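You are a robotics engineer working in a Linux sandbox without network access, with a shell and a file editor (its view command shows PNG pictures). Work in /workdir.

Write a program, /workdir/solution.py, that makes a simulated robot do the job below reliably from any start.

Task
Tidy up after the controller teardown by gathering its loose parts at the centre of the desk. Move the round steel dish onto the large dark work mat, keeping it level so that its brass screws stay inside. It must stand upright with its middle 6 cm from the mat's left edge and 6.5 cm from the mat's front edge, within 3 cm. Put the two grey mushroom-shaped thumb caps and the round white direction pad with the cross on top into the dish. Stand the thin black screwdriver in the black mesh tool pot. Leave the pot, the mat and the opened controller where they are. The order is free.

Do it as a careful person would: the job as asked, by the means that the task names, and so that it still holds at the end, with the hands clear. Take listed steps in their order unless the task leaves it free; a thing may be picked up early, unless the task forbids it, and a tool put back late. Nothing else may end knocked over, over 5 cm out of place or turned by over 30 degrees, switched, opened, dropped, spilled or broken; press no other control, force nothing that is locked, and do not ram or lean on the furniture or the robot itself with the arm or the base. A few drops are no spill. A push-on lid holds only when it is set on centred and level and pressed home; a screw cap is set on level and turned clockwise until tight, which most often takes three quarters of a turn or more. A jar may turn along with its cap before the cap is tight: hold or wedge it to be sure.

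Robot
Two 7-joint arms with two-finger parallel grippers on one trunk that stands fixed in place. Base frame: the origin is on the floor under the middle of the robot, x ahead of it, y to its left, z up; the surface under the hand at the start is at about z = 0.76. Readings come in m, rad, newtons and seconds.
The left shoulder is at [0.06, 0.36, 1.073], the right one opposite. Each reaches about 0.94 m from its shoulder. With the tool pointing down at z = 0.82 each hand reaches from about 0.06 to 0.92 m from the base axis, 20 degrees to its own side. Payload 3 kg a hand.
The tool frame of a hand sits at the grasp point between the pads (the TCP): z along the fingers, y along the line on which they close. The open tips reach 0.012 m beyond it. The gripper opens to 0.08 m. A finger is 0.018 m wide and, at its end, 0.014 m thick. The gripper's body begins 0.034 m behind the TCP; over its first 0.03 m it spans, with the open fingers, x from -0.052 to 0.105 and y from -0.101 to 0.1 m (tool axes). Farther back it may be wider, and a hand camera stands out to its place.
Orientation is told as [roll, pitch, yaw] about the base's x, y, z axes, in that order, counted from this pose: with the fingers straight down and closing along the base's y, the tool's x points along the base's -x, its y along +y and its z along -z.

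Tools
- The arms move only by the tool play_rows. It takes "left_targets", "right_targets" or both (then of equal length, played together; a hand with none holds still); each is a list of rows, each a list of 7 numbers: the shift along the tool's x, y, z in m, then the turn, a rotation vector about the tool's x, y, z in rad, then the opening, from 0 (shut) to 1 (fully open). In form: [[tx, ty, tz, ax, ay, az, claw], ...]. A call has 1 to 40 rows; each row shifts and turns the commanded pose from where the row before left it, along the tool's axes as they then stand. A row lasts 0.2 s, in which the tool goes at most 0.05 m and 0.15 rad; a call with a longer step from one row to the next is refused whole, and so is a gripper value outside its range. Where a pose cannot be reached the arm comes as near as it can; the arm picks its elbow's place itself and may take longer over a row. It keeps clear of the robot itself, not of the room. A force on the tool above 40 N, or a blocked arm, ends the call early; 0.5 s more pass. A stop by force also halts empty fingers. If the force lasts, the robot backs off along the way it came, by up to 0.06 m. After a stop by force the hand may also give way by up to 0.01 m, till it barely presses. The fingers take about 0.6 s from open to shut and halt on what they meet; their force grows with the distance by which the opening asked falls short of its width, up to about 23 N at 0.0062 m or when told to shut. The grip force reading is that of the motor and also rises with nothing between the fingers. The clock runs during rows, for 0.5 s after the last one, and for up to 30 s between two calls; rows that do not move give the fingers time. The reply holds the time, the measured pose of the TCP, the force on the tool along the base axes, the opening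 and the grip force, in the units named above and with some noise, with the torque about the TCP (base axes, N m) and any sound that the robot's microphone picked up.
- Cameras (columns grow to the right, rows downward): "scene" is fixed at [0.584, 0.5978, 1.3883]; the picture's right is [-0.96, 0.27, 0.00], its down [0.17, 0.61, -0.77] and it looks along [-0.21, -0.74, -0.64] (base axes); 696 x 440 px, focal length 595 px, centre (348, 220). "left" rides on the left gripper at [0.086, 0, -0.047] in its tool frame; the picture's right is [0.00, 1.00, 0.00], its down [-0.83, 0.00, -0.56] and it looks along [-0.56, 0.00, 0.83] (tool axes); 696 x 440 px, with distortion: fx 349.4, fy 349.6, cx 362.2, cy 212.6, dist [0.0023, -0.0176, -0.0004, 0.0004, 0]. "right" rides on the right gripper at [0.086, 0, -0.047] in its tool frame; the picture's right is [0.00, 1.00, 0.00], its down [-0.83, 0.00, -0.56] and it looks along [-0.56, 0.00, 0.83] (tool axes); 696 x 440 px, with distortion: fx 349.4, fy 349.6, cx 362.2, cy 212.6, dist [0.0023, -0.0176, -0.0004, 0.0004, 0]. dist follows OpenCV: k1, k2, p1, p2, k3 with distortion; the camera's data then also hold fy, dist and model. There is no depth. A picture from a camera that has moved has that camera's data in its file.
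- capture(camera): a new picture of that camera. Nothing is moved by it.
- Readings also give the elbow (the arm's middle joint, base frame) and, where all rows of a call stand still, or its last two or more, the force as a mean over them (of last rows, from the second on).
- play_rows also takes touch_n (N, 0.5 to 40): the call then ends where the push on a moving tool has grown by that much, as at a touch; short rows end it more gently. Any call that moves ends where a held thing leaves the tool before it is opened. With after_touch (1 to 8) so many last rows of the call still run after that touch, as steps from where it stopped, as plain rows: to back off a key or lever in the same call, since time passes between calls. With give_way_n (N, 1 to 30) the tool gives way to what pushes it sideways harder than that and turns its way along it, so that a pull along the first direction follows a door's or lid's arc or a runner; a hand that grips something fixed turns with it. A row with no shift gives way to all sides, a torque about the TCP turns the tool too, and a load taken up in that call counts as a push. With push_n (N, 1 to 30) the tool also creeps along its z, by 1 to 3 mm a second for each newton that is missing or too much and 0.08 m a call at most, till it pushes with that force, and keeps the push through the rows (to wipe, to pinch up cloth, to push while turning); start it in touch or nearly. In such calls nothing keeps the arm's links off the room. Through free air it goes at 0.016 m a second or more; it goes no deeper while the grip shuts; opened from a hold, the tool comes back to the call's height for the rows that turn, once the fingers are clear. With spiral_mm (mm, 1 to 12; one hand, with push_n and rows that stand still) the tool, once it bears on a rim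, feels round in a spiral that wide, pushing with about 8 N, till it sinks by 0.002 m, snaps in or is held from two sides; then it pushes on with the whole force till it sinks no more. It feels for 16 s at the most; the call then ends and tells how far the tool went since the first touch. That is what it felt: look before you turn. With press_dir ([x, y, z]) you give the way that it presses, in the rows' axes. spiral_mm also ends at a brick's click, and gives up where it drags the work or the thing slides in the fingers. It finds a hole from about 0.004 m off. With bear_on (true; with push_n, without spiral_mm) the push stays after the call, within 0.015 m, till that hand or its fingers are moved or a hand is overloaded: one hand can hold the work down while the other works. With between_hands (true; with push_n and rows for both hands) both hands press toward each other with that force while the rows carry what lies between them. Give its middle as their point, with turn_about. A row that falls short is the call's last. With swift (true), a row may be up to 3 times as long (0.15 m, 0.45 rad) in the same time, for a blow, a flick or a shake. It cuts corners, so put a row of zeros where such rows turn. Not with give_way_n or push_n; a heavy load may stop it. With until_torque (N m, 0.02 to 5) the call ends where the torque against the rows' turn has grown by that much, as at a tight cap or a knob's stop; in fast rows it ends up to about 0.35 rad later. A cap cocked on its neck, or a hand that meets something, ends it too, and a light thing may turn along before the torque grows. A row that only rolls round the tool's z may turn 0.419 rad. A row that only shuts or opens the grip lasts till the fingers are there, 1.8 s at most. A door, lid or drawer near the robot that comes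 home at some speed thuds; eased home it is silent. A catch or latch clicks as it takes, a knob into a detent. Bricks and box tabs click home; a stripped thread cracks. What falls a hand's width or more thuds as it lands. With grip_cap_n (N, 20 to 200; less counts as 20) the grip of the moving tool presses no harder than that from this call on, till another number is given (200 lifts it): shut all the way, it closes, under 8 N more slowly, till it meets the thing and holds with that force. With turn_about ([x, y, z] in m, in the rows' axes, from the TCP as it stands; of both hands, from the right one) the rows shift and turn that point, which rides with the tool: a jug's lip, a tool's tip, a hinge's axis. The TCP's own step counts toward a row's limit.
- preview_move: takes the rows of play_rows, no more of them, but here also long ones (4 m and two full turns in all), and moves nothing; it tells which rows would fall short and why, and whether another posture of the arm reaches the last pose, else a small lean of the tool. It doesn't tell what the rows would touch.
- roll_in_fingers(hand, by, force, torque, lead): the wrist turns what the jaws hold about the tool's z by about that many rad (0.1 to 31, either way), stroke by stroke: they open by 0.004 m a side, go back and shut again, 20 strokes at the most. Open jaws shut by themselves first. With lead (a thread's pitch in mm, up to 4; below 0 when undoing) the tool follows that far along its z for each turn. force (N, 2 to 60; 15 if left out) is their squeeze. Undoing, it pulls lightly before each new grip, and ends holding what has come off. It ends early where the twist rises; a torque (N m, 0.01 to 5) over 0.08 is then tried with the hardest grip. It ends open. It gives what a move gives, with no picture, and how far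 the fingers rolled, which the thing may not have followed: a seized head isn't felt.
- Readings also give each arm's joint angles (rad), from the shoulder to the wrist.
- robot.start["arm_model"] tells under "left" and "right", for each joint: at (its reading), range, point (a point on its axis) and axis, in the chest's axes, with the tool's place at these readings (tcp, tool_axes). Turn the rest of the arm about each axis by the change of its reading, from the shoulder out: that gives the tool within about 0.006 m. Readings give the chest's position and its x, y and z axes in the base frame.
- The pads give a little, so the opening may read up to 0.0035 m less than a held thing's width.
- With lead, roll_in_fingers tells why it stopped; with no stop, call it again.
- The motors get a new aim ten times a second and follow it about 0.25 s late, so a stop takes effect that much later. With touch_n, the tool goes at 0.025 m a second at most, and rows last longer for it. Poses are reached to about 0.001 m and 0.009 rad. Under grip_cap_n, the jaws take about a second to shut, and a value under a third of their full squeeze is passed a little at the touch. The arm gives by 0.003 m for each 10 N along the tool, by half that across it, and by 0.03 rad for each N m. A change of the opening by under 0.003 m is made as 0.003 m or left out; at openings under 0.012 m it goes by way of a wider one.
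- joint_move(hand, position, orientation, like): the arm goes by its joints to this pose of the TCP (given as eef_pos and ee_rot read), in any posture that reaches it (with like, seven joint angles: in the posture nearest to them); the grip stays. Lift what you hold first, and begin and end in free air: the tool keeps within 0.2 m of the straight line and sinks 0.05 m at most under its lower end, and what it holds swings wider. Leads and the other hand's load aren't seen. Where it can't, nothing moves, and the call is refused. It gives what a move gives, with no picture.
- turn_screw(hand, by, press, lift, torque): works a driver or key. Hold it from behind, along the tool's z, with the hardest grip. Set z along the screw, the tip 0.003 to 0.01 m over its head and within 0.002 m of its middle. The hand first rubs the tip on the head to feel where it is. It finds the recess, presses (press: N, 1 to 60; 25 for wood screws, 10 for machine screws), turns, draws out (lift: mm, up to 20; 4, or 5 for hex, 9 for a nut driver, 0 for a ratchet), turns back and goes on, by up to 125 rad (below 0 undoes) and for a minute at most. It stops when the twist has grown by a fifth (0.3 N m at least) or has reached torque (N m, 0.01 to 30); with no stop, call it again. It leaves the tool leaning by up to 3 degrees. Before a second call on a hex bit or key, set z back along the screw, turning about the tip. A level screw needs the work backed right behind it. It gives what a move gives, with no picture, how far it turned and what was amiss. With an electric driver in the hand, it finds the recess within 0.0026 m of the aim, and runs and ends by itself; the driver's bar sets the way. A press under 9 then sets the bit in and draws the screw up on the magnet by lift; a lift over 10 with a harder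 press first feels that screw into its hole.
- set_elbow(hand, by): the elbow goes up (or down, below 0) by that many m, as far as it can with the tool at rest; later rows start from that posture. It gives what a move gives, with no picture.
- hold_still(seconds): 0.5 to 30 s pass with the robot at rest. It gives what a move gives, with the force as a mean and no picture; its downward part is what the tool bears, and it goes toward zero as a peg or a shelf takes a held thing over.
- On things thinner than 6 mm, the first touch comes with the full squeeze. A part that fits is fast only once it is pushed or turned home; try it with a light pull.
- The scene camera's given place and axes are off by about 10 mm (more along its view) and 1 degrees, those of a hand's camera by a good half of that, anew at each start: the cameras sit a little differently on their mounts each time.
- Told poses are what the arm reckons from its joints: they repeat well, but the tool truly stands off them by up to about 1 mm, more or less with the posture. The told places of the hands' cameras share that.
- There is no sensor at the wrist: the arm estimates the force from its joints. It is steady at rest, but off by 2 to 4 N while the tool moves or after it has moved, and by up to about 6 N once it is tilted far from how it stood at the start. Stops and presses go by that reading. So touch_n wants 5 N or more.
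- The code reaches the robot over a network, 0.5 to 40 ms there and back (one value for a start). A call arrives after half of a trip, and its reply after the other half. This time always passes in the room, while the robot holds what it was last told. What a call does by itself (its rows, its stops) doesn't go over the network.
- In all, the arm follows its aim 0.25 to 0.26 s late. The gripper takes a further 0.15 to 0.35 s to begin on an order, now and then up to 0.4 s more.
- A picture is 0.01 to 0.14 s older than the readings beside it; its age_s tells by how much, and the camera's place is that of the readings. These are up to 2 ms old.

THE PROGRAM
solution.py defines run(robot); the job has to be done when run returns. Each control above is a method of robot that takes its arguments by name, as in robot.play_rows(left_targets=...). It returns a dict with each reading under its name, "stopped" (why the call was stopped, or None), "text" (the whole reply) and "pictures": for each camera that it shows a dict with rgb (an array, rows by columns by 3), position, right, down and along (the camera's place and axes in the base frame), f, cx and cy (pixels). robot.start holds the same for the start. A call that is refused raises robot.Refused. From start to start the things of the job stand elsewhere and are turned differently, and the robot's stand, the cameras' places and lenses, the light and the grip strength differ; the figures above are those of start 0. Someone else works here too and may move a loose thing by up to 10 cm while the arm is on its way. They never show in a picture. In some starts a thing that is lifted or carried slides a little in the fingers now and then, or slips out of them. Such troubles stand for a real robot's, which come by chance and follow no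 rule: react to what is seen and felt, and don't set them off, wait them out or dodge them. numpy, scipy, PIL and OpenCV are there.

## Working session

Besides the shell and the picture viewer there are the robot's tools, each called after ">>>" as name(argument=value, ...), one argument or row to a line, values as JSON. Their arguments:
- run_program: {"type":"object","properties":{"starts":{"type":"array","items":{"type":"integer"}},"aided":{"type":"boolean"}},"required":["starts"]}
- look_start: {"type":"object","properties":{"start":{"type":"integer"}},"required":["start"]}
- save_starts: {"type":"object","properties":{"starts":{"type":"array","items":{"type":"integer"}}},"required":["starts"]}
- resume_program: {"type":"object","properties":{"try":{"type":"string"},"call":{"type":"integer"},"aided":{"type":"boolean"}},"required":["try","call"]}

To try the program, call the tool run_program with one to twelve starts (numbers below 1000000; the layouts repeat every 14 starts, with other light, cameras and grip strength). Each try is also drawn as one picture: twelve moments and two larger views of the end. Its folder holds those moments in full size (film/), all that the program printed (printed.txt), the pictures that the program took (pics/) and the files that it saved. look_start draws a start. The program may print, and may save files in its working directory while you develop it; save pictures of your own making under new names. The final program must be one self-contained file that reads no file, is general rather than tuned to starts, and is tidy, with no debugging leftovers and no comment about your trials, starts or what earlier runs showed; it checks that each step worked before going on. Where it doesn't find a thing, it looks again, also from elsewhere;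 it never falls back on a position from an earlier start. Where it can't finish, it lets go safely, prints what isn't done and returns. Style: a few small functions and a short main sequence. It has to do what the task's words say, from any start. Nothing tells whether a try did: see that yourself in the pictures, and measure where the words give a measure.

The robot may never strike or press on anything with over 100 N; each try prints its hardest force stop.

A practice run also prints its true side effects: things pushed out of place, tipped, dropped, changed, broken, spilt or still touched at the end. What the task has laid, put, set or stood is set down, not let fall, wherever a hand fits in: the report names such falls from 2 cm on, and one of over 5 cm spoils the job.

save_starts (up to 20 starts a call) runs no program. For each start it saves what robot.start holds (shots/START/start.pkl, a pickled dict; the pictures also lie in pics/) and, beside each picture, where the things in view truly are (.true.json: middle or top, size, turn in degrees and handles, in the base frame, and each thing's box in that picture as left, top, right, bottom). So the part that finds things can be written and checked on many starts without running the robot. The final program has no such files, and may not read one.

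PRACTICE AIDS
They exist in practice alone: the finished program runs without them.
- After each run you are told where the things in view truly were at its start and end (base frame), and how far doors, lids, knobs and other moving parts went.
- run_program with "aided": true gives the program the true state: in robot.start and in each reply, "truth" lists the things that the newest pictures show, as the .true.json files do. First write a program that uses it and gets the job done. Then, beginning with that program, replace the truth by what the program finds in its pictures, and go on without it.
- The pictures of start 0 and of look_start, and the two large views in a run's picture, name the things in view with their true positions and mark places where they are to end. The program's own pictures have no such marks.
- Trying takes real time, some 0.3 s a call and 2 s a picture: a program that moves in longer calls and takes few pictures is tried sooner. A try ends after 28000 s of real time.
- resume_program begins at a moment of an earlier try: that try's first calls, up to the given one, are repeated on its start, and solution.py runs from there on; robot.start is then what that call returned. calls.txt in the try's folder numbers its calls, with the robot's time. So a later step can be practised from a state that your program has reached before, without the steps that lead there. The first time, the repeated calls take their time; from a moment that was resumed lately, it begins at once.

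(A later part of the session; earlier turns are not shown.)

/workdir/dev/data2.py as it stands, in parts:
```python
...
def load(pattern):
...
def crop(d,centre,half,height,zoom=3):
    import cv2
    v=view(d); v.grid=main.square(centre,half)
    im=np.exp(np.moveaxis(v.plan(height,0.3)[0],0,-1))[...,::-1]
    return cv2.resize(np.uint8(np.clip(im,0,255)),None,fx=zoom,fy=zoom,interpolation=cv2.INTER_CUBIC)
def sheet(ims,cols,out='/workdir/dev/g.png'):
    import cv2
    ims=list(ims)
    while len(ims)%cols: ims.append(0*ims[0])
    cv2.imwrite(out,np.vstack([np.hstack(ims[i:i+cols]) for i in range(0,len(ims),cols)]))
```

>>> run_program(
  starts=[28,29,30,31,32,33,34,35,36,37,38,39],
  aided=true,
)

```text
start 28: the program ran to its end; ended at 194 s after 113 calls; force stops 0; side effects: none; picture: runs/011_start28/film.png
truly, at the start (base frame, m): screw dish middle [0.541, -0.027, 0.772], turned -68.0 degrees; black work mat top [0.693, -0.01, 0.763], turned -90.0 degrees; black precision screwdriver middle [0.697, -0.187, 0.769], turned 161.0 degrees; tool pot middle [0.552, -0.385, 0.809], turned 171.0 degrees; white direction pad middle [0.476, 0.188, 0.764], turned 113.0 degrees; used thumb cap middle [0.429, 0.116, 0.77], turned 39.0 degrees; used thumb cap middle [0.453, -0.134, 0.77], turned 62.0 degrees; repair card middle [0.66, 0.33, 0.76], turned -86.0 degrees; foam swab middle [0.712, -0.325, 0.763], turned -8.0 degrees; green thumbstick board middle [0.69, -0.445, 0.772], turned -85.0 degrees; silicone heat mat middle [0.688, -0.438, 0.761], turned -88.0 degrees; red battery lead middle [0.764, -0.138, 0.794]; grey-faced rumble motor middle [0.739, -0.132, 0.772], turned -86.0 degrees; white cell pack middle [0.771, 0.252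, 0.765], turned -87.0 degrees; pouch battery middle [0.747, -0.105, 0.773], turned -62.0 degrees; right trigger middle [0.813, -0.177, 0.8], turned to -0.0 degrees (shut 0.0, open 18.0)
truly, at the end (base frame, m): screw dish middle [0.692, -0.01, 0.775], turned -69.0 degrees; black work mat top [0.693, -0.01, 0.763], turned -90.0 degrees; black precision screwdriver middle [0.553, -0.412, 0.829], turned 103.0 degrees; tool pot middle [0.552, -0.388, 0.809], turned 172.0 degrees; white direction pad middle [0.706, 0.005, 0.783], turned 149.0 degrees; used thumb cap middle [0.674, -0.011, 0.787], turned 68.0 degrees; used thumb cap middle [0.698, -0.027, 0.787], turned 68.0 degrees; repair card middle [0.66, 0.33, 0.76], turned -86.0 degrees
truly, parts that move: right trigger turns from 0 (shut) to 18 (open) degrees: -0 at the start, -0 to -0 on the way, -0 at the end; inner thumbstick turns from 0 (shut) to 22 (open) degrees: 0 at the start, 0 to 0 on the way, 0 at the end; soldering temperature dial turns from 0 (shut) to 250 (open) degrees: 130 at the start, 130 to 130 on the way, 130 at the end; soldering station switch slides from 0 (shut) to 10 (open) mm: 0 at the start, 0 to 0 on the way, 0 at the end; parts scale tare button slides from 0 (shut) to 2 (open) mm: -0 at the start, -0 to -0 on the way, -0 at the end; right bumper button slides from 0 (shut) to 1 (open) mm: -0 at the start, -0 to -0 on the way, -0 at the end

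start 29: the program ran to its end; ended at 205 s after 116 calls; force stops 0; side effects: none; picture: runs/011_start29/film.png
truly, at the start (base frame, m): screw dish middle [0.52, 0.295, 0.772], turned -172.0 degrees; black work mat top [0.643, 0.04, 0.763], turned -90.0 degrees; black precision screwdriver middle [0.647, -0.137, 0.769], turned 161.0 degrees; tool pot middle [0.368, -0.273, 0.809], turned -145.0 degrees; white direction pad middle [0.538, -0.073, 0.764], turned 144.0 degrees; used thumb cap middle [0.378, -0.042, 0.77], turned 178.0 degrees; used thumb cap middle [0.496, -0.149, 0.77], turned -18.0 degrees; right motor lead middle [0.701, -0.096, 0.792]; red battery lead middle [0.714, -0.088, 0.794]; right trigger middle [0.763, -0.127, 0.8], turned to -0.0 degrees (shut 0.0, open 18.0); opened game controller middle [0.741, -0.071, 0.792], turned -107.0 degrees; grey-faced rumble motor middle [0.689, -0.082, 0.772], turned -86.0 degrees; right bumper button middle [0.768, -0.122, 0.783], slid to -0.0 (shut 0.0, open 0.001); left motor lead middle [0.721, -0.034, 0.789]; foam swab middle [0.662, -0.275, 0.763], turned -8.0 degrees; pouch battery middle [0.697, -0.055, 0.773], turned -62.0 degrees
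truly, at the end (base frame, m): screw dish middle [0.644, 0.039, 0.775], turned -172.0 degrees; black work mat top [0.643, 0.04, 0.763], turned -90.0 degrees; black precision screwdriver middle [0.377, -0.296, 0.829], turned 135.0 degrees; tool pot middle [0.368, -0.274, 0.809], turned -145.0 degrees; white direction pad middle [0.626, 0.038, 0.781], turned 178.0 degrees; used thumb cap middle [0.647, 0.026, 0.787], turned 134.0 degrees; used thumb cap middle [0.66, 0.051, 0.787], turned 55.0 degrees; repair card middle [0.61, 0.38, 0.76], turned -86.0 degrees; green thumbstick board middle [0.64, -0.395, 0.772], turned -85.0 degrees; silicone heat mat middle [0.638, -0.388, 0.761], turned -88.0 degrees; soldering iron cord middle [0.621, -0.518, 0.766]; soldering iron middle [0.655, -0.58, 0.798], turned 90.0 degrees
truly, parts that move: right trigger turns from 0 (shut) to 18 (open) degrees: -0 at the start, -0 to -0 on the way, -0 at the end; right bumper button slides from 0 (shut) to 1 (open) mm: -0 at the start, -0 to -0 on the way, -0 at the end; parts scale tare button slides from 0 (shut) to 2 (open) mm: -0 at the start, -0 to -0 on the way, -0 at the end; soldering temperature dial turns from 0 (shut) to 250 (open) degrees: 130 at the start, 130 to 130 on the way, 130 at the end; inner thumbstick turns from 0 (shut) to 22 (open) degrees: 0 at the start, 0 to 0 on the way, 0 at the end; left trigger turns from 0 (shut) to 18 (open) degrees: -0 at the start, -0 to -0 on the way, -0 at the end; charge key slides from 0 (shut) to 2 (open) mm: -0 at the start, -0 to -0 on the way, -0 at the end; outer thumbstick turns from 0 (shut) to 22 (open) degrees: 0 at the start, 0 to 0 on the way, 0 at the end

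start 30: the program ran to its end; ended at 184 s after 106 calls; force stops 1, the hardest at 40 N; side effects: none; picture: runs/011_start30/film.png
truly, at the start (base frame, m): screw dish middle [0.566, 0.309, 0.772], turned -176.0 degrees; black work mat top [0.693, 0.09, 0.763], turned -90.0 degrees; black precision screwdriver middle [0.697, -0.087, 0.769], turned 161.0 degrees; tool pot middle [0.437, -0.239, 0.809], turned 33.0 degrees; white direction pad middle [0.498, 0.198, 0.764], turned -59.0 degrees; used thumb cap middle [0.552, -0.016, 0.77], turned -142.0 degrees; used thumb cap middle [0.609, -0.009, 0.77], turned 47.0 degrees; brass screw middle [0.581, 0.299, 0.775], turned 168.0 degrees; red battery lead middle [0.764, -0.038, 0.794]; grey-faced rumble motor middle [0.739, -0.032, 0.772], turned -86.0 degrees; pouch battery middle [0.747, -0.005, 0.773], turned -62.0 degrees; repair card middle [0.66, 0.43, 0.76], turned -86.0 degrees; foam swab middle [0.712, -0.225, 0.763], turned -8.0 degrees; right trigger middle [0.813, -0.077, 0.8], turned to -0.0 degrees (shut 0.0, open 18.0); opened game controller middle [0.791, -0.022, 0.792], turned -107.0 degrees; work mat middle [0.753, -0.003, 0.761], turned -90.0 degrees
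truly, at the end (base frame, m): screw dish middle [0.693, 0.089, 0.775], turned -177.0 degrees; black work mat top [0.69, 0.083, 0.763], turned -89.0 degrees; black precision screwdriver middle [0.445, -0.261, 0.829], turned 137.0 degrees; tool pot middle [0.437, -0.239, 0.809], turned 33.0 degrees; white direction pad middle [0.696, 0.072, 0.782], turned -140.0 degrees; used thumb cap middle [0.709, 0.101, 0.787], turned -80.0 degrees; used thumb cap middle [0.672, 0.089, 0.787], turned 72.0 degrees; repair card middle [0.66, 0.43, 0.76], turned -86.0 degrees; soldering iron cord middle [0.671, -0.468, 0.766]; soldering iron middle [0.705, -0.53, 0.798], turned 90.0 degrees
truly, parts that move: right trigger turns from 0 (shut) to 18 (open) degrees: -0 at the start, -0 to -0 on the way, -0 at the end; soldering temperature dial turns from 0 (shut) to 250 (open) degrees: 130 at the start, 130 to 130 on the way, 130 at the end; inner thumbstick turns from 0 (shut) to 22 (open) degrees: 0 at the start, 0 to 0 on the way, 0 at the end; left trigger turns from 0 (shut) to 18 (open) degrees: -0 at the start, -0 to -0 on the way, -0 at the end; outer thumbstick turns from 0 (shut) to 22 (open) degrees: 0 at the start, 0 to 0 on the way, 0 at the end; charge key slides from 0 (shut) to 2 (open) mm: -0 at the start, -0 to -0 on the way, -0 at the end; right bumper button slides from 0 (shut) to 1 (open) mm: -0 at the start, -0 to -0 on the way, -0 at the end; right paddle microswitch button slides from 0 (shut) to 1 (open) mm: -0 at the start, -0 to -0 on the way, -0 at the end

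start 31: the program ran to its end; ended at 191 s after 106 calls; force stops 0; side effects: none; picture: runs/011_start31/film.png
truly, at the start (base frame, m): screw dish middle [0.54, 0.426, 0.772], turned 101.0 degrees; black work mat top [0.693, 0.09, 0.763], turned -90.0 degrees; black precision screwdriver middle [0.697, -0.087, 0.769], turned 161.0 degrees; tool pot middle [0.516, -0.409, 0.809], turned -38.0 degrees; white direction pad middle [0.537, 0.283, 0.764], turned 149.0 degrees; used thumb cap middle [0.401, 0.181, 0.77], turned 106.0 degrees; used thumb cap middle [0.362, 0.036, 0.77], turned 149.0 degrees; repair card middle [0.66, 0.43, 0.76], turned -86.0 degrees; parts scale tare button middle [0.704, 0.615, 0.779], slid to -0.0 (shut 0.0, open 0.002); open ink pad middle [0.765, 0.465, 0.765], turned -90.0 degrees; white cell pack middle [0.771, 0.352, 0.765], turned -87.0 degrees
truly, at the end (base frame, m): screw dish middle [0.692, 0.09, 0.775], turned 99.0 degrees; black work mat top [0.693, 0.09, 0.763], turned -90.0 degrees; black precision screwdriver middle [0.515, -0.437, 0.829], turned 112.0 degrees; tool pot middle [0.516, -0.412, 0.809], turned -37.0 degrees; white direction pad middle [0.697, 0.072, 0.781], turned 78.0 degrees; used thumb cap middle [0.672, 0.089, 0.787], turned 115.0 degrees; used thumb cap middle [0.708, 0.102, 0.787], turned -146.0 degrees; repair card middle [0.66, 0.43, 0.76], turned -86.0 degrees; soldering iron cord middle [0.671, -0.468, 0.766]; soldering iron middle [0.705, -0.53, 0.798], turned 90.0 degrees
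truly, parts that move: parts scale tare button slides from 0 (shut) to 2 (open) mm: -0 at the start, -0 to -0 on the way, -0 at the end; right trigger turns from 0 (shut) to 18 (open) degrees: -0 at the start, -0 to -0 on the way, -0 at the end; soldering temperature dial turns from 0 (shut) to 250 (open) degrees: 130 at the start, 130 to 130 on the way, 130 at the end; soldering station switch slides from 0 (shut) to 10 (open) mm: 0 at the start, 0 to 0 on the way, 0 at the end; inner thumbstick turns from 0 (shut) to 22 (open) degrees: 0 at the start, 0 to 0 on the way, 0 at the end; left trigger turns from 0 (shut) to 18 (open) degrees: -0 at the start, -0 to -0 on the way, -0 at the end; outer thumbstick turns from 0 (shut) to 22 (open) degrees: 0 at the start, 0 to 0 on the way, 0 at the end; right bumper button slides from 0 (shut) to 1 (open) mm: -0 at the start, -0 to -0 on the way, -0 at the end

start 32: the program ran to its end; ended at 210 s after 126 calls; force stops 0; side effects: none; picture: runs/011_start32/film.png
truly, at the start (base frame, m): screw dish middle [0.541, 0.178, 0.772], turned -95.0 degrees; black work mat top [0.643, 0.04, 0.763], turned -90.0 degrees; black precision screwdriver middle [0.647, -0.137, 0.769], turned 161.0 degrees; tool pot middle [0.38, -0.452, 0.809], turned -85.0 degrees; white direction pad middle [0.408, 0.25, 0.764], turned 34.0 degrees; used thumb cap middle [0.551, 0.058, 0.77], turned 34.0 degrees; used thumb cap middle [0.363, -0.133, 0.77], turned 134.0 degrees; white cell pack middle [0.721, 0.302, 0.765], turned -87.0 degrees; blue cell pack middle [0.763, 0.306, 0.765], turned -95.0 degrees; repair card middle [0.61, 0.38, 0.76], turned -86.0 degrees; black cell pack middle [0.805, 0.31, 0.765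], turned -84.0 degrees; isopropyl alcohol spray trigger middle [0.974, 0.107, 0.94], turned to -0.0 degrees (shut 0.0, open 20.0); foam swab middle [0.662, -0.275, 0.763], turned -8.0 degrees; open ink pad middle [0.715, 0.415, 0.765], turned -90.0 degrees; blue pry tool middle [0.741, 0.07, 0.764], turned -83.0 degrees; green thumbstick board middle [0.64, -0.395, 0.772], turned -85.0 degrees
truly, at the end (base frame, m): screw dish middle [0.643, 0.035, 0.775], turned -90.0 degrees; black work mat top [0.644, 0.04, 0.763], turned -90.0 degrees; black precision screwdriver middle [0.376, -0.476, 0.829], turned 105.0 degrees; tool pot middle [0.38, -0.453, 0.809], turned -85.0 degrees; white direction pad middle [0.626, 0.03, 0.782], turned 41.0 degrees; used thumb cap middle [0.652, 0.017, 0.787], turned -14.0 degrees; used thumb cap middle [0.661, 0.045, 0.787], turned -148.0 degrees; repair card middle [0.61, 0.38, 0.76], turned -86.0 degrees; green thumbstick board middle [0.64, -0.395, 0.772], turned -85.0 degrees; silicone heat mat middle [0.638, -0.388, 0.761], turned -88.0 degrees; soldering iron cord middle [0.621, -0.518, 0.766]; soldering iron middle [0.655, -0.58, 0.798], turned 90.0 degrees
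truly, parts that move: isopropyl alcohol spray trigger turns from 0 (shut) to 20 (open) degrees: -0 at the start, -0 to -0 on the way, -0 at the end; parts scale tare button slides from 0 (shut) to 2 (open) mm: -0 at the start, -0 to -0 on the way, -0 at the end; right trigger turns from 0 (shut) to 18 (open) degrees: -0 at the start, -0 to -0 on the way, -0 at the end; soldering temperature dial turns from 0 (shut) to 250 (open) degrees: 130 at the start, 130 to 130 on the way, 130 at the end; inner thumbstick turns from 0 (shut) to 22 (open) degrees: 0 at the start, 0 to 0 on the way, 0 at the end; left trigger turns from 0 (shut) to 18 (open) degrees: -0 at the start, -0 to -0 on the way, -0 at the end; charge key slides from 0 (shut) to 2 (open) mm: -0 at the start, -0 to -0 on the way, -0 at the end; right bumper button slides from 0 (shut) to 1 (open) mm: -0 at the start, -0 to -0 on the way, -0 at the end

start 33: the program ran to its end; ended at 186 s after 104 calls; force stops 0; side effects: none; picture: runs/011_start33/film.png
truly, at the start (base frame, m): screw dish middle [0.54, 0.341, 0.772], turned -44.0 degrees; black work mat top [0.693, 0.04, 0.763], turned -90.0 degrees; black precision screwdriver middle [0.697, -0.137, 0.769], turned 161.0 degrees; tool pot middle [0.435, -0.306, 0.809], turned -17.0 degrees; white direction pad middle [0.576, -0.065, 0.764], turned 136.0 degrees; used thumb cap middle [0.4, 0.304, 0.77], turned -1.0 degrees; used thumb cap middle [0.45, -0.085, 0.77], turned -129.0 degrees; right motor lead middle [0.751, -0.096, 0.792]; foam swab middle [0.712, -0.275, 0.763], turned -8.0 degrees; red battery lead middle [0.764, -0.088, 0.794]; repair card middle [0.66, 0.38, 0.76], turned -86.0 degrees; right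 trigger middle [0.813, -0.127, 0.8], turned to -0.0 degrees (shut 0.0, open 18.0); grey-faced rumble motor middle [0.739, -0.082, 0.772], turned -86.0 degrees; green thumbstick board middle [0.69, -0.395, 0.772], turned -85.0 degrees; silicone heat mat middle [0.688, -0.388, 0.761], turned -88.0 degrees; opened game controller middle [0.791, -0.072, 0.792], turned -107.0 degrees
truly, at the end (base frame, m): screw dish middle [0.694, 0.039, 0.775], turned -39.0 degrees; black work mat top [0.693, 0.04, 0.763], turned -90.0 degrees; black precision screwdriver middle [0.441, -0.332, 0.829], turned 131.0 degrees; tool pot middle [0.435, -0.306, 0.809], turned -17.0 degrees; white direction pad middle [0.673, 0.039, 0.781], turned 151.0 degrees; used thumb cap middle [0.697, 0.024, 0.787], turned -78.0 degrees; used thumb cap middle [0.709, 0.051, 0.787], turned -61.0 degrees; repair card middle [0.66, 0.38, 0.76], turned -86.0 degrees; green thumbstick board middle [0.69, -0.395, 0.772], turned -85.0 degrees
truly, parts that move: right trigger turns from 0 (shut) to 18 (open) degrees: -0 at the start, -0 to -0 on the way, -0 at the end; parts scale tare button slides from 0 (shut) to 2 (open) mm: -0 at the start, -0 to -0 on the way, -0 at the end; soldering temperature dial turns from 0 (shut) to 250 (open) degrees: 130 at the start, 130 to 130 on the way, 130 at the end; inner thumbstick turns from 0 (shut) to 22 (open) degrees: 0 at the start, 0 to 0 on the way, 0 at the end; left trigger turns from 0 (shut) to 18 (open) degrees: -0 at the start, -0 to -0 on the way, -0 at the end; right bumper button slides from 0 (shut) to 1 (open) mm: -0 at the start, -0 to -0 on the way, -0 at the end; outer thumbstick turns from 0 (shut) to 22 (open) degrees: 0 at the start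, 0 to 0 on the way, 0 at the end; soldering station switch slides from 0 (shut) to 10 (open) mm: 0 at the start, 0 to 0 on the way, 0 at the end

start 34: the program ran to its end; ended at 503 s after 255 calls; force stops 0; side effects: none; picture: runs/011_start34/film.png
truly, at the start (base frame, m): screw dish middle [0.59, 0.333, 0.772], turned 88.0 degrees; black work mat top [0.743, 0.04, 0.763], turned -90.0 degrees; black precision screwdriver middle [0.747, -0.137, 0.769], turned 161.0 degrees; tool pot middle [0.612, -0.392, 0.809], turned -155.0 degrees; white direction pad middle [0.461, -0.103, 0.764], turned -129.0 degrees; used thumb cap middle [0.629, 0.102, 0.77], turned 45.0 degrees; used thumb cap middle [0.634, -0.081, 0.77], turned 129.0 degrees; repair card middle [0.71, 0.38, 0.76], turned -86.0 degrees
truly, at the end (base frame, m): screw dish middle [0.745, 0.037, 0.775], turned 87.0 degrees; black work mat top [0.743, 0.04, 0.763], turned -90.0 degrees; black precision screwdriver middle [0.613, -0.424, 0.83], turned 100.0 degrees; tool pot middle [0.612, -0.396, 0.809], turned -153.0 degrees; white direction pad middle [0.756, 0.05, 0.783], turned -43.0 degrees; used thumb cap middle [0.748, 0.022, 0.787], turned -6.0 degrees; used thumb cap middle [0.719, 0.039, 0.787], turned 148.0 degrees
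truly, parts that move: soldering temperature dial turns from 0 (shut) to 250 (open) degrees: 130 at the start, 130 to 130 on the way, 130 at the end; soldering station switch slides from 0 (shut) to 10 (open) mm: 0 at the start, 0 to 0 on the way, 0 at the end; parts scale tare button slides from 0 (shut) to 2 (open) mm: -0 at the start, -0 to -0 on the way, -0 at the end; inner thumbstick turns from 0 (shut) to 22 (open) degrees: 0 at the start, 0 to 0 on the way, 0 at the end; right trigger turns from 0 (shut) to 18 (open) degrees: -0 at the start, -0 to -0 on the way, -0 at the end; outer thumbstick turns from 0 (shut) to 22 (open) degrees: 0 at the start, 0 to 0 on the way, 0 at the end; right bumper button slides from 0 (shut) to 1 (open) mm: -0 at the start, -0 to -0 on the way, -0 at the end; right paddle microswitch button slides from 0 (shut) to 1 (open) mm: -0 at the start, -0 to -0 on the way, -0 at the end
Trouble in putting the parts in the dish: stopped in row 16 (left hand): the held thing left the tool; the commanded pose is now the measured one
Trouble in putting the parts in the dish: it is not where it was seen
Trouble in putting the parts in the dish: it is not where it was seen
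Trouble in putting the parts in the dish: it is not where it was seen

start 35: the program ran to its end; ended at 198 s after 116 calls; force stops 0; side effects: none; picture: runs/011_start35/film.png
truly, at the start (base frame, m): screw dish middle [0.498, 0.287, 0.772], turned 41.0 degrees; black work mat top [0.643, 0.04, 0.763], turned -90.0 degrees; black precision screwdriver middle [0.647, -0.137, 0.769], turned 161.0 degrees; tool pot middle [0.391, -0.256, 0.809], turned 68.0 degrees; white direction pad middle [0.36, 0.032, 0.764], turned -31.0 degrees; used thumb cap middle [0.544, 0.065, 0.77], turned -151.0 degrees; used thumb cap middle [0.431, -0.041, 0.77], turned 112.0 degrees; red battery lead middle [0.714, -0.088, 0.794]; right trigger middle [0.763, -0.127, 0.8], turned to -0.0 degrees (shut 0.0, open 18.0); grey-faced rumble motor middle [0.689, -0.082, 0.772], turned -86.0 degrees; opened game controller middle [0.741, -0.071, 0.792], turned -107.0 degrees; pouch battery middle [0.697, -0.055, 0.773], turned -62.0 degrees; foam swab middle [0.662, -0.275, 0.763], turned -8.0 degrees; silver-faced rumble motor middle [0.711, -0.032, 0.772], turned -94.0 degrees; work mat middle [0.703, -0.053, 0.761], turned -90.0 degrees; inner thumbstick middle [0.741, -0.052, 0.771], turned to 0.0 degrees (shut 0.0, open 22.0)
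truly, at the end (base frame, m): screw dish middle [0.643, 0.041, 0.775], turned 42.0 degrees; black work mat top [0.643, 0.04, 0.763], turned -90.0 degrees; black precision screwdriver middle [0.4, -0.278, 0.829], turned 136.0 degrees; tool pot middle [0.391, -0.256, 0.809], turned 68.0 degrees; white direction pad middle [0.623, 0.042, 0.781], turned 6.0 degrees; used thumb cap middle [0.646, 0.031, 0.787], turned 158.0 degrees; used thumb cap middle [0.659, 0.054, 0.787], turned -179.0 degrees; repair card middle [0.61, 0.38, 0.76], turned -86.0 degrees; green thumbstick board middle [0.64, -0.395, 0.772], turned -85.0 degrees; silicone heat mat middle [0.638, -0.388, 0.761], turned -88.0 degrees; soldering iron cord middle [0.621, -0.518, 0.766]; soldering iron middle [0.655, -0.58, 0.798], turned 90.0 degrees
truly, parts that move: right trigger turns from 0 (shut) to 18 (open) degrees: -0 at the start, -0 to -0 on the way, -0 at the end; inner thumbstick turns from 0 (shut) to 22 (open) degrees: 0 at the start, 0 to 0 on the way, 0 at the end; parts scale tare button slides from 0 (shut) to 2 (open) mm: -0 at the start, -0 to -0 on the way, -0 at the end; left trigger turns from 0 (shut) to 18 (open) degrees: -0 at the start, -0 to -0 on the way, -0 at the end; charge key slides from 0 (shut) to 2 (open) mm: -0 at the start, -0 to -0 on the way, -0 at the end; outer thumbstick turns from 0 (shut) to 22 (open) degrees: 0 at the start, 0 to 0 on the way, 0 at the end; right bumper button slides from 0 (shut) to 1 (open) mm: -0 at the start, -0 to -0 on the way, -0 at the end; right paddle microswitch button slides from 0 (shut) to 1 (open) mm: -0 at the start, -0 to -0 on the way, -0 at the end

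start 36: the program ran to its end; ended at 195 s after 106 calls; force stops 0; side effects: none; picture: runs/011_start36/film.png
truly, at the start (base frame, m): screw dish middle [0.706, 0.148, 0.772], turned -165.0 degrees; black work mat top [0.693, -0.01, 0.763], turned -90.0 degrees; black precision screwdriver middle [0.697, -0.187, 0.769], turned 161.0 degrees; tool pot middle [0.525, -0.357, 0.809], turned -22.0 degrees; white direction pad middle [0.549, 0.023, 0.764], turned 152.0 degrees; used thumb cap middle [0.36, 0.242, 0.77], turned 92.0 degrees; used thumb cap middle [0.395, -0.159, 0.77], turned -89.0 degrees; red battery lead middle [0.764, -0.138, 0.794]; foam swab middle [0.712, -0.325, 0.763], turned -8.0 degrees; right trigger middle [0.813, -0.177, 0.8], turned to -0.0 degrees (shut 0.0, open 18.0); grey-faced rumble motor middle [0.739, -0.132, 0.772], turned -86.0 degrees; green thumbstick board middle [0.69, -0.445, 0.772], turned -85.0 degrees; silicone heat mat middle [0.688, -0.438, 0.761], turned -88.0 degrees; opened game controller middle [0.791, -0.122, 0.792], turned -107.0 degrees; pouch battery middle [0.747, -0.105, 0.773], turned -62.0 degrees; right bumper button middle [0.818, -0.172, 0.783], slid to -0.0 (shut 0.0, open 0.001)
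truly, at the end (base frame, m): screw dish middle [0.693, -0.01, 0.775], turned -166.0 degrees; black work mat top [0.693, -0.01, 0.763], turned -90.0 degrees; black precision screwdriver middle [0.527, -0.382, 0.829], turned 120.0 degrees; tool pot middle [0.525, -0.357, 0.809], turned -22.0 degrees; white direction pad middle [0.699, -0.025, 0.783], turned 98.0 degrees; used thumb cap middle [0.674, -0.012, 0.787], turned 106.0 degrees; used thumb cap middle [0.71, 0.003, 0.787], turned -9.0 degrees; repair card middle [0.66, 0.33, 0.76], turned -86.0 degrees; green thumbstick board middle [0.69, -0.445, 0.772], turned -85.0 degrees
truly, parts that move: right trigger turns from 0 (shut) to 18 (open) degrees: -0 at the start, -0 to -0 on the way, -0 at the end; right bumper button slides from 0 (shut) to 1 (open) mm: -0 at the start, -0 to -0 on the way, -0 at the end; inner thumbstick turns from 0 (shut) to 22 (open) degrees: 0 at the start, 0 to 0 on the way, 0 at the end; soldering temperature dial turns from 0 (shut) to 250 (open) degrees: 130 at the start, 130 to 130 on the way, 130 at the end; parts scale tare button slides from 0 (shut) to 2 (open) mm: -0 at the start, -0 to -0 on the way, -0 at the end; left trigger turns from 0 (shut) to 18 (open) degrees: -0 at the start, -0 to -0 on the way, -0 at the end; right paddle microswitch button slides from 0 (shut) to 1 (open) mm: -0 at the start, -0 to -0 on the way, -0 at the end; soldering station switch slides from 0 (shut) to 10 (open) mm: 0 at the start, 0 to 0 on the way, 0 at the end

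start 37: the program ran to its end; ended at 189 s after 106 calls; force stops 1, the hardest at 40 N; side effects: none; picture: runs/011_start37/film.png
truly, at the start (base frame, m): screw dish middle [0.524, 0.196, 0.772], turned -178.0 degrees; black work mat top [0.693, -0.01, 0.763], turned -90.0 degrees; black precision screwdriver middle [0.697, -0.187, 0.769], turned 161.0 degrees; tool pot middle [0.543, -0.345, 0.809], turned 44.0 degrees; white direction pad middle [0.375, -0.151, 0.764], turned 127.0 degrees; used thumb cap middle [0.371, -0.025, 0.77], turned -161.0 degrees; used thumb cap middle [0.512, -0.032, 0.77], turned -72.0 degrees; repair card middle [0.66, 0.33, 0.76], turned -86.0 degrees; foam swab middle [0.712, -0.325, 0.763], turned -8.0 degrees; green thumbstick board middle [0.69, -0.445, 0.772], turned -85.0 degrees; red battery lead middle [0.764, -0.138, 0.794]; white cell pack middle [0.771, 0.252, 0.765], turned -87.0 degrees; silicone heat mat middle [0.688, -0.438, 0.761], turned -88.0 degrees; right trigger middle [0.813, -0.177, 0.8], turned to -0.0 degrees (shut 0.0, open 18.0); soldering station switch middle [0.815, -0.515, 0.833], slid to 0.0 (shut 0.0, open 0.01); grey-faced rumble motor middle [0.739, -0.132, 0.772], turned -86.0 degrees
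truly, at the end (base frame, m): screw dish middle [0.693, -0.008, 0.775], turned -179.0 degrees; black work mat top [0.693, -0.01, 0.763], turned -90.0 degrees; black precision screwdriver middle [0.549, -0.372, 0.829], turned 104.0 degrees; tool pot middle [0.544, -0.348, 0.809], turned 44.0 degrees; white direction pad middle [0.708, 0.005, 0.781], turned -155.0 degrees; used thumb cap middle [0.671, -0.008, 0.787], turned -111.0 degrees; used thumb cap middle [0.696, -0.021, 0.787], turned -116.0 degrees; repair card middle [0.66, 0.33, 0.76], turned -86.0 degrees
truly, parts that move: right trigger turns from 0 (shut) to 18 (open) degrees: -0 at the start, -0 to -0 on the way, -0 at the end; soldering station switch slides from 0 (shut) to 10 (open) mm: 0 at the start, 0 to 0 on the way, 0 at the end; inner thumbstick turns from 0 (shut) to 22 (open) degrees: 0 at the start, 0 to 0 on the way, 0 at the end; soldering temperature dial turns from 0 (shut) to 250 (open) degrees: 130 at the start, 130 to 130 on the way, 130 at the end; parts scale tare button slides from 0 (shut) to 2 (open) mm: -0 at the start, -0 to -0 on the way, -0 at the end; left trigger turns from 0 (shut) to 18 (open) degrees: -0 at the start, -0 to -0 on the way, -0 at the end; outer thumbstick turns from 0 (shut) to 22 (open) degrees: 0 at the start, 0 to 0 on the way, 0 at the end; right bumper button slides from 0 (shut) to 1 (open) mm: -0 at the start, -0 to -0 on the way, -0 at the end

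start 38: the program ran to its end; ended at 183 s after 106 calls; force stops 1, the hardest at 40 N; side effects: none; picture: runs/011_start38/film.png
truly, at the start (base frame, m): screw dish middle [0.601, 0.216, 0.772], turned -55.0 degrees; black work mat top [0.693, -0.01, 0.763], turned -90.0 degrees; black precision screwdriver middle [0.697, -0.187, 0.769], turned 161.0 degrees; tool pot middle [0.528, -0.356, 0.809], turned 153.0 degrees; white direction pad middle [0.391, 0.205, 0.764], turned 116.0 degrees; used thumb cap middle [0.435, 0.253, 0.77], turned -124.0 degrees; used thumb cap middle [0.533, -0.008, 0.77], turned -20.0 degrees; red battery lead middle [0.764, -0.138, 0.794]; repair card middle [0.66, 0.33, 0.76], turned -86.0 degrees; foam swab middle [0.712, -0.325, 0.763], turned -8.0 degrees; grey-faced rumble motor middle [0.739, -0.132, 0.772], turned -86.0 degrees; right trigger middle [0.813, -0.177, 0.8], turned to -0.0 degrees (shut 0.0, open 18.0); parts scale tare button middle [0.704, 0.515, 0.779], slid to -0.0 (shut 0.0, open 0.002); pouch battery middle [0.747, -0.105, 0.773], turned -62.0 degrees; opened game controller middle [0.791, -0.122, 0.792], turned -107.0 degrees; left motor lead middle [0.771, -0.084, 0.789]
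truly, at the end (base frame, m): screw dish middle [0.692, -0.009, 0.775], turned -55.0 degrees; black work mat top [0.693, -0.01, 0.763], turned -90.0 degrees; black precision screwdriver middle [0.53, -0.382, 0.829], turned 122.0 degrees; tool pot middle [0.528, -0.357, 0.809], turned 154.0 degrees; white direction pad middle [0.675, -0.012, 0.782], turned 130.0 degrees; used thumb cap middle [0.7, -0.024, 0.787], turned 177.0 degrees; used thumb cap middle [0.708, 0.002, 0.787], turned 38.0 degrees; repair card middle [0.66, 0.33, 0.76], turned -86.0 degrees
truly, parts that move: right trigger turns from 0 (shut) to 18 (open) degrees: -0 at the start, -0 to -0 on the way, -0 at the end; parts scale tare button slides from 0 (shut) to 2 (open) mm: -0 at the start, -0 to -0 on the way, -0 at the end; inner thumbstick turns from 0 (shut) to 22 (open) degrees: 0 at the start, 0 to 0 on the way, 0 at the end; soldering temperature dial turns from 0 (shut) to 250 (open) degrees: 130 at the start, 130 to 130 on the way, 130 at the end; outer thumbstick turns from 0 (shut) to 22 (open) degrees: 0 at the start, 0 to 0 on the way, 0 at the end; left trigger turns from 0 (shut) to 18 (open) degrees: -0 at the start, -0 to -0 on the way, -0 at the end; charge key slides from 0 (shut) to 2 (open) mm: -0 at the start, -0 to -0 on the way, -0 at the end; right bumper button slides from 0 (shut) to 1 (open) mm: -0 at the start, -0 to -0 on the way, -0 at the end

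start 39: the program ran to its end; ended at 196 s after 106 calls; force stops 1, the hardest at 40 N; side effects: none; picture: runs/011_start39/film.png
truly, at the start (base frame, m): screw dish middle [0.525, 0.331, 0.772], turned -94.0 degrees; black work mat top [0.693, -0.01, 0.763], turned -90.0 degrees; black precision screwdriver middle [0.697, -0.187, 0.769], turned 161.0 degrees; tool pot middle [0.508, -0.391, 0.809], turned 170.0 degrees; white direction pad middle [0.452, -0.097, 0.764], turned 130.0 degrees; used thumb cap middle [0.361, -0.036, 0.77], turned 108.0 degrees; used thumb cap middle [0.447, -0.173, 0.77], turned 54.0 degrees; repair card middle [0.66, 0.33, 0.76], turned -86.0 degrees; red battery lead middle [0.764, -0.138, 0.794]; grey-faced rumble motor middle [0.739, -0.132, 0.772], turned -86.0 degrees; right trigger middle [0.813, -0.177, 0.8], turned to -0.0 degrees (shut 0.0, open 18.0); pouch battery middle [0.747, -0.105, 0.773], turned -62.0 degrees; foam swab middle [0.712, -0.325, 0.763], turned -8.0 degrees; opened game controller middle [0.791, -0.122, 0.792], turned -107.0 degrees
truly, at the end (base frame, m): screw dish middle [0.693, -0.01, 0.775], turned -87.0 degrees; black work mat top [0.693, -0.01, 0.763], turned -90.0 degrees; black precision screwdriver middle [0.508, -0.415, 0.829], turned 108.0 degrees; tool pot middle [0.508, -0.392, 0.809], turned 170.0 degrees; white direction pad middle [0.672, -0.01, 0.782], turned -176.0 degrees; used thumb cap middle [0.699, -0.025, 0.787], turned 88.0 degrees; used thumb cap middle [0.707, 0.005, 0.787], turned 134.0 degrees; repair card middle [0.66, 0.33, 0.76], turned -86.0 degrees; green thumbstick board middle [0.69, -0.445, 0.772], turned -85.0 degrees
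truly, parts that move: right trigger turns from 0 (shut) to 18 (open) degrees: -0 at the start, -0 to -0 on the way, -0 at the end; inner thumbstick turns from 0 (shut) to 22 (open) degrees: 0 at the start, 0 to 0 on the way, 0 at the end; soldering temperature dial turns from 0 (shut) to 250 (open) degrees: 130 at the start, 130 to 130 on the way, 130 at the end; parts scale tare button slides from 0 (shut) to 2 (open) mm: -0 at the start, -0 to -0 on the way, -0 at the end; charge key slides from 0 (shut) to 2 (open) mm: -0 at the start, -0 to -0 on the way, -0 at the end; right bumper button slides from 0 (shut) to 1 (open) mm: -0 at the start, -0 to -0 on the way, -0 at the end; right paddle microswitch button slides from 0 (shut) to 1 (open) mm: -0 at the start, -0 to -0 on the way, -0 at the end; right trigger microswitch button slides from 0 (shut) to 1 (open) mm: -0 at the start, -0 to -0 on the way, -0 at the end
```

```bash
cd /workdir && python3 dev/summ2.py '011_*' | sed 's/stopped in row . (left hand): the force on the tool passed its limit at 40 N[^|]*/40N /'; grep -v -E "preview|capture" runs/011_start34/out.txt | grep -B4 -A22 "held thing left" | head -40 | cut -c1-170
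```

```text
011_start28 #29 _part/close_in/approach/travel moved cap1 [ 0.483 -0.129  0.77 ] tilt 0 | #31 t/close_in/seek/look_at/travel moved cap1 [ 0.528 -0.12   0.77 ] tilt 0
011_start29 
011_start30 #32 ther_parts/pick_part/take/grip STOP 40N | #47 ther_parts/pick_part/take/grip moved driver [ 0.697 -0.094  0.769] tilt 90
011_start31 
011_start32 #120 slide dish [1. 2. 3.] | #121 slide dish [-1. -4. -4.]
011_start33 
011_start34 #35 t/close_in/seek/look_at/travel moved cap0 [0.572 0.335 0.956] tilt 3 | #54 t/close_in/seek/look_at/travel moved cap1 [0.572 0.333 0.951] tilt 3 | #59 gather_parts/drop_off_part touch | #71 rop_off_part/close_in/approach STOP stopped in row 16 (left hand): the held thing left the tool; the commanded pose is now the measured one | #71 rop_off_part/close_in/approach moved pad [0.569 0.212 0.764] tilt 180 | Trouble in putting the parts in the dish: stopped in row 16 (left hand): t | #91 t/close_in/seek/look_at/travel moved pad [0.573 0.332 0.95 ] tilt 177 | #95 t/close_in/seek/look_at/travel moved pad [0.573 0.335 0.951] tilt 176 | #99 t/close_in/seek/look_at/travel moved pad [0.574 0.334 0.951] tilt 174 | #103 t/close_in/seek/look_at/travel moved pad [0.572 0.334 0.952] tilt 173 | #107 t/close_in/seek/look_at/travel moved pad [0.572 0.334 0.952] tilt 174 | Trouble in putting the parts in the dish: it is not where it was seen | #113 recover moved pad [0.578 0.252 0.813] tilt 174 | #114 recover moved pad [0.565 0.211 0.765] tilt 176 | #132 t/close_in/seek/look_at/travel moved pad [0.573 0.333 0.95 ] tilt 177 | #136 t/close_in/seek/look_at/travel moved pad [0.571 0.333 0.949] tilt 177 | #140 t/close_in/seek/look_at/travel moved pad [0.571 0.333 0.949] tilt 176 | #144 t/close_in/seek/look_at/travel moved pad [0.572 0.333 0.951] tilt 177 | #148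 t/close_in/seek/look_at/travel moved pad [0.574 0.333 0.95 ] tilt 177 | Trouble in putting the parts in the dish: it is not where it was seen | #154 recover moved pad [0.578 0.25  0.813] tilt 173 | #155 recover moved pad [0.565 0.208 0.765] tilt 174 | #173 t/close_in/seek/look_at/travel moved pad [0.57  0.333 0.95 ] tilt 177 | #177 t/close_in/seek/look_at/travel moved pad [0.571 0.335 0.95 ] tilt 177 | #181 t/close_in/seek/look_at/travel moved pad [0.57  0.334 0.95 ] tilt 177 | #185 t/close_in/seek/look_at/travel moved pad [0.57  0.333 0.95 ] tilt 177 | #189 t/close_in/seek/look_at/travel moved pad [0.57  0.334 0.951] tilt 177 | Trouble in putting the parts in the dish: it is not where it was seen | #195 recover moved pad [0.577 0.252 0.812] tilt 180 | #196 recover moved pad [0.565 0.21  0.764] tilt 180
011_start35 
011_start36 #101 slide dish [ 1. -2. -2.]
011_start37 #47 ther_parts/pick_part/take/grip STOP 40N 
011_start38 #62 ther_parts/pick_part/take/grip STOP 40N 
011_start39 #32 ther_parts/pick_part/take/grip STOP 40N | #51 gather_parts/drop_off_part touch | #101 slide dish [-1. -2. -2.]
67 107.7 l gather_parts/pick_part/close_in/approach/travel [ 0.463 -0.103  0.84 ] [ -0.  -0. -34.] w 0.0419 F [-1.  0.  2.] q567 [ 0.7  0.8 -0.2]  
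      find_parts [array([ 0.461, -0.105])] score [] err [array([-0. , -2.3])]
69 110.9 l gather_parts/pick_part [ 0.461 -0.104  0.773] [ -0.  -0. -34.] w 0.0419 F [0. 0. 3.] q567 [ 0.8  0.7 -0.2]  
70 113.0 l gather_parts/pick_part/take/grip [ 0.461 -0.104  0.774] [  0.   0. -34.] w 0.023 F [-0.  0.  5.] q567 [ 0.8  0.7 -0.2]  
71 116.9 l gather_parts/drop_off_part/close_in/approach [0.578 0.259 0.822] [-0.  0. 21.] w 0.008 F [0. 0. 1.] q567 [ 0.9  0.7 -0.1] stopped in row 16 (left hand): the he
        T pad [0.569, 0.212, 0.764] yaw -99.0 tilt 180 in tool [ 0.025 -0.04   0.058]
PRINT Trouble in putting the parts in the dish: stopped in row 16 (left hand): the held thing left the tool; the commanded pose is now the measured one
72 125.4 l recover [ 0.461 -0.104  0.82 ] [  1.  -0. -34.] w 0.0 F [-1.  1.  0.] q567 [ 0.7  0.8 -0.2]  
73 127.1 l recover [ 0.461 -0.104  0.774] [  1.  -0. -34.] w 0.0 F [-0. -0.  2.] q567 [ 0.8  0.7 -0.2]  
74 128.4 l recover/release/grip [ 0.461 -0.103  0.774] [  1.  -0. -34.] w 0.0122 F [-0. -0.  2.] q567 [ 0.8  0.7 -0.2]  
75 130.1 l recover/release [ 0.46  -0.104  0.844] [  1.  -0. -34.] w 0.0122 F [-0. -0. -0.] q567 [ 0.7  0.8 -0.2]  
76 131.2 l recover [ 0.46  -0.104  0.94 ] [  1.  -0. -34.] w 0.0122 F [-0.  0.  0.] q567 [ 0.5  0.9 -0.1]  
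77 135.3 l recover/park/travel [0.381 0.401 1.09 ] [-0.  0. -0.] w 0.0122 F [ 0. -0.  0.] q567 [-0.7  1.5  0.6]  
78 137.9 l gather_parts/look_into_dish/seek/look_at/travel [0.573 0.333 0.959] [0. 4. 0.] w 0.0122 F [-1.  0.  1.] q567 [-0.8  1.1  0.6]  
      find_dish [array([0.589, 0.333])] score [0.57 0.16 0.16 0.15] err [-0.8  0.2]
      parts_in_dish [array([0.594, 0.313]), array([0.566, 0.329])] score [0.48 0.48 0.26 0.19] err 
80 140.0 l gather_parts/pick_part/seek/look_at/travel [0.443 0.3   1.015] [ 0. 16.  0.] w 0.0122 F [0. 2. 0.] q567 [-0.6  1.4  0.7]  
      find_parts [array([0.567, 0.217])] score [] err [array([-1.8,  5.1])]
82 142.0 l gather_parts/pick_part/seek/look_at/travel [0.558 0.216 0.96 ] [-0.  5. -0.] w 0.0122 F [-0.  0.  1.] q567 [-0.6  1.   0.7]  
      find_parts [array([0.569, 0.21 ])] score [] err [array([ 0.4, -2.4])]
85 144.1 l gather_parts/pick_part/close_in/approach/travel [0.57  0.21  0.839] [ 0.  0. -1.] w 0.0419 F [-1. -0.  1.] q567 [-0.9  0.8  0.9]  
      find_parts [array([0.568, 0.211])] score [] err [array([-1.2, -1.3])]
87 147.3 l gather_parts/pick_part [0.569 0.209 0.773] [-0.  0. -1.] w 0.0419 F [ 0. -0.  2.] q567 [-1.1  0.7  1. ]  
88 149.0 l gather_parts/pick_part/take/grip [0.569 0.209 0.773] [-0. -0. -1.] w 0.0246 F [ 0. -1.  1.] q567 [-1.1  0.7  1. ]  
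        T pad [0.569, 0.209, 0.764] yaw -98.0 tilt 180 in tool [0.    0.    0.009]
89 151.1 l gather_parts/drop_off_part/close_in/approach [0.61  0.347 0.826] [ 0.  0. 35.] w 0.0246 F [-0.  0. -0.] q567 [-0.8  0.7  1.2]  
        T pad [0.609, 0.347, 0.817] yaw -62.0 tilt 179 in tool [ 0.001 -0.     0.009]
      find_dish [array([0.592, 0.325])] score [0.37 0.08 0.08 0.07] err [ 1.7 -7.9]
91 154.0 l gather_parts/drop_off_part/close_in/seek/look_at/travel [0.575 0.333 0.959] [-0.  3.  0.] w 0.0246 F [-1.  0.  1.] q567 [-0.6  1.   0.5]  
```

```bash
cd /workdir && for s in 30 37 38 39; do grep -B1 "passed its limit" runs/011_start$s/out.txt | cut -c1-135; done; echo; grep -h "pick_part/take" runs/011_start*/out.txt | awk '{ for(i=1;i<=NF;i++) if($i=="w") w=$(i+1); if (w>0.02) print }' | cut -c36-140; grep -h "find_dish" runs/011_start34/out.txt | awk 'NR>5' | cut -c1-110 | head -14; cd dev; cat > t_hover.py <<'EOF'
from data2 import *
from main import *
ims=[]
for d in load('011_start34'):
    if d['tag'].endswith('drop_off_part/close_in') and len(ims)<4:
        ims.append(cv2.resize(d['pic']['rgb'][...,::-1],None,fx=.6,fy=.6)); 
        c=d['truth']['dish']['centre']; im=crop(d,c,0.0655,0.024,2); cv2.circle(im,(133,133),100,(0,0,255),1); ims[-1]=np.hstack([ims[-1],im[:264,:264]])
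sheet(ims,2)
EOF
python3 t_hover.py
```

```text
31 49.8 l gather_parts/pick_part [0.498 0.198 0.773] [ 0.  0. -5.] w 0.042 F [ 2.  1. -1.] q567 [-0.5  0.3  0.6]  
32 51.7 l gather_parts/pick_part/take/grip [0.498 0.199 0.773] [ 0.  0. -5.] w 0.0233 F [2. 0. 0.] q567 [-0.5  0.3  0.6] stopped in row
46 74.5 l gather_parts/pick_part [ 0.371 -0.026  0.774] [ -0.   0. -36.] w 0.042 F [1. 1. 0.] q567 [-0.7  0.4  0.8]  
47 76.2 l gather_parts/pick_part/take/grip [ 0.371 -0.026  0.775] [  0.   0. -36.] w 0.0092 F [-0.  0.  1.] q567 [-0.7  0.4  0.8] stopp
61 95.2 l gather_parts/pick_part [ 0.532 -0.007  0.773] [ -0.  -0. -23.] w 0.0422 F [0. 1. 3.] q567 [-0.7  0.6  0.7]  
62 97.2 l gather_parts/pick_part/take/grip [ 0.533 -0.007  0.774] [ -0.   0. -23.] w 0.0098 F [1. 2. 2.] q567 [-0.7  0.6  0.7] stopped 
31 53.0 l gather_parts/pick_part [ 0.362 -0.036  0.774] [ -0.  -0. -38.] w 0.042 F [-0.  1. -2.] q567 [-0.6  0.4  0.7]  
32 54.7 l gather_parts/pick_part/take/grip [ 0.362 -0.036  0.775] [  0.  -0. -38.] w 0.0094 F [-0.  1. -3.] q567 [-0.6  0.4  0.7] stopp

ake/grip [0.474 0.186 0.774] [ 0.  0. -8.] w 0.0229 F [-2.  0.  2.] q567 [-0.3  0.3  0.5]  
ke/grip [ 0.536 -0.072  0.774] [  0.   0. -27.] w 0.0234 F [1. 1. 0.] q567 [-0.7  0.7  0.7]  
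ke/grip [0.498 0.199 0.773] [ 0.  0. -5.] w 0.0233 F [2. 0. 0.] q567 [-0.5  0.3  0.6] stopped in row 3 (l
ke/grip [0.537 0.283 0.774] [ 0. -0.  6.] w 0.024 F [ 0. -0. -0.] q567 [-0.5  0.3  0.6]  
ke/grip [0.406 0.25  0.774] [ 0.  0. -3.] w 0.0224 F [0. 0. 4.] q567 [-0.6  0.1  0.7]  
ke/grip [ 0.576 -0.066  0.773] [  0.   0. -24.] w 0.0238 F [0. 2. 0.] q567 [-0.7  0.8  0.7]  
ake/grip [ 0.461 -0.104  0.774] [  0.   0. -34.] w 0.023 F [-0.  0.  5.] q567 [ 0.8  0.7 -0.2]  
ake/grip [0.569 0.209 0.773] [-0. -0. -1.] w 0.0246 F [ 0. -1.  1.] q567 [-1.1  0.7  1. ]  
take/grip [0.567 0.208 0.774] [ 0. -0. -1.] w 0.0246 F [-1. -0.  1.] q567 [-1.   0.7  1. ]  
take/grip [0.567 0.21  0.773] [ 0.  0. -2.] w 0.0243 F [0. 1. 1.] q567 [-1.   0.6  0.9]  
take/grip [0.566 0.209 0.774] [-0. -0. -2.] w 0.0246 F [0. 0. 1.] q567 [-1.   0.6  0.9]  
ke/grip [0.359 0.034 0.775] [ -1.   0. -33.] w 0.0226 F [-1.  0.  1.] q567 [-0.8  0.3  0.8]  
ke/grip [0.548 0.022 0.773] [ -0.  -0. -20.] w 0.0246 F [ 3. -2.  0.] q567 [-0.4  0.5  0.6]  
ke/grip [ 0.375 -0.151  0.774] [  0.  -0. -43.] w 0.0231 F [-0.  1.  1.] q567 [-0.8  0.7  0.8]  
ke/grip [0.39  0.205 0.773] [  0.  -0. -10.] w 0.0232 F [-0.  2.  0.] q567 [-0.8  0.2  0.9]  
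ke/grip [ 0.452 -0.098  0.774] [  0.  -0. -34.] w 0.0235 F [-0.  1.  2.] q567 [-0.8  0.7  0.8]  
      find_dish [array([0.588, 0.333])] score [0.55 0.18 0.18 0.15] err [-2.2 -0.4]
      find_dish [array([0.587, 0.334])] score [0.55 0.17 0.17 0.15] err [-2.6  1.4]
      find_dish [array([0.593, 0.339])] score [0.4  0.14 0.12 0.1 ] err [2.9 6.4]
      find_dish [array([0.588, 0.334])] score [0.54 0.17 0.17 0.16] err [-1.8  0.8]
      find_dish [array([0.592, 0.339])] score [0.39 0.14 0.12 0.1 ] err [2.4 6.3]
      find_dish [array([0.588, 0.334])] score [0.54 0.17 0.16 0.15] err [-2.4  1.4]
      find_dish [array([0.584, 0.327])] score [0.32 0.11 0.1  0.09] err [-5.7 -5.6]
      find_dish [array([0.587, 0.334])] score [0.57 0.19 0.18 0.17] err [-3.1  0.5]
      find_dish [array([0.585, 0.328])] score [0.33 0.11 0.1  0.1 ] err [-5.2 -5.2]
      find_dish [array([0.588, 0.333])] score [0.53 0.17 0.17 0.15] err [-2.3  0. ]
      find_dish [array([0.589, 0.333])] score [0.57 0.16 0.16 0.15] err [-0.8  0.2]
      find_dish [array([0.592, 0.325])] score [0.37 0.08 0.08 0.07] err [ 1.7 -7.9]
      find_dish [array([0.589, 0.334])] score [0.53 0.17 0.17 0.15] err [-1.   0.5]
      find_dish [array([0.593, 0.326])] score [0.36 0.08 0.08 0.08] err [ 2.6 -7.5]
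```

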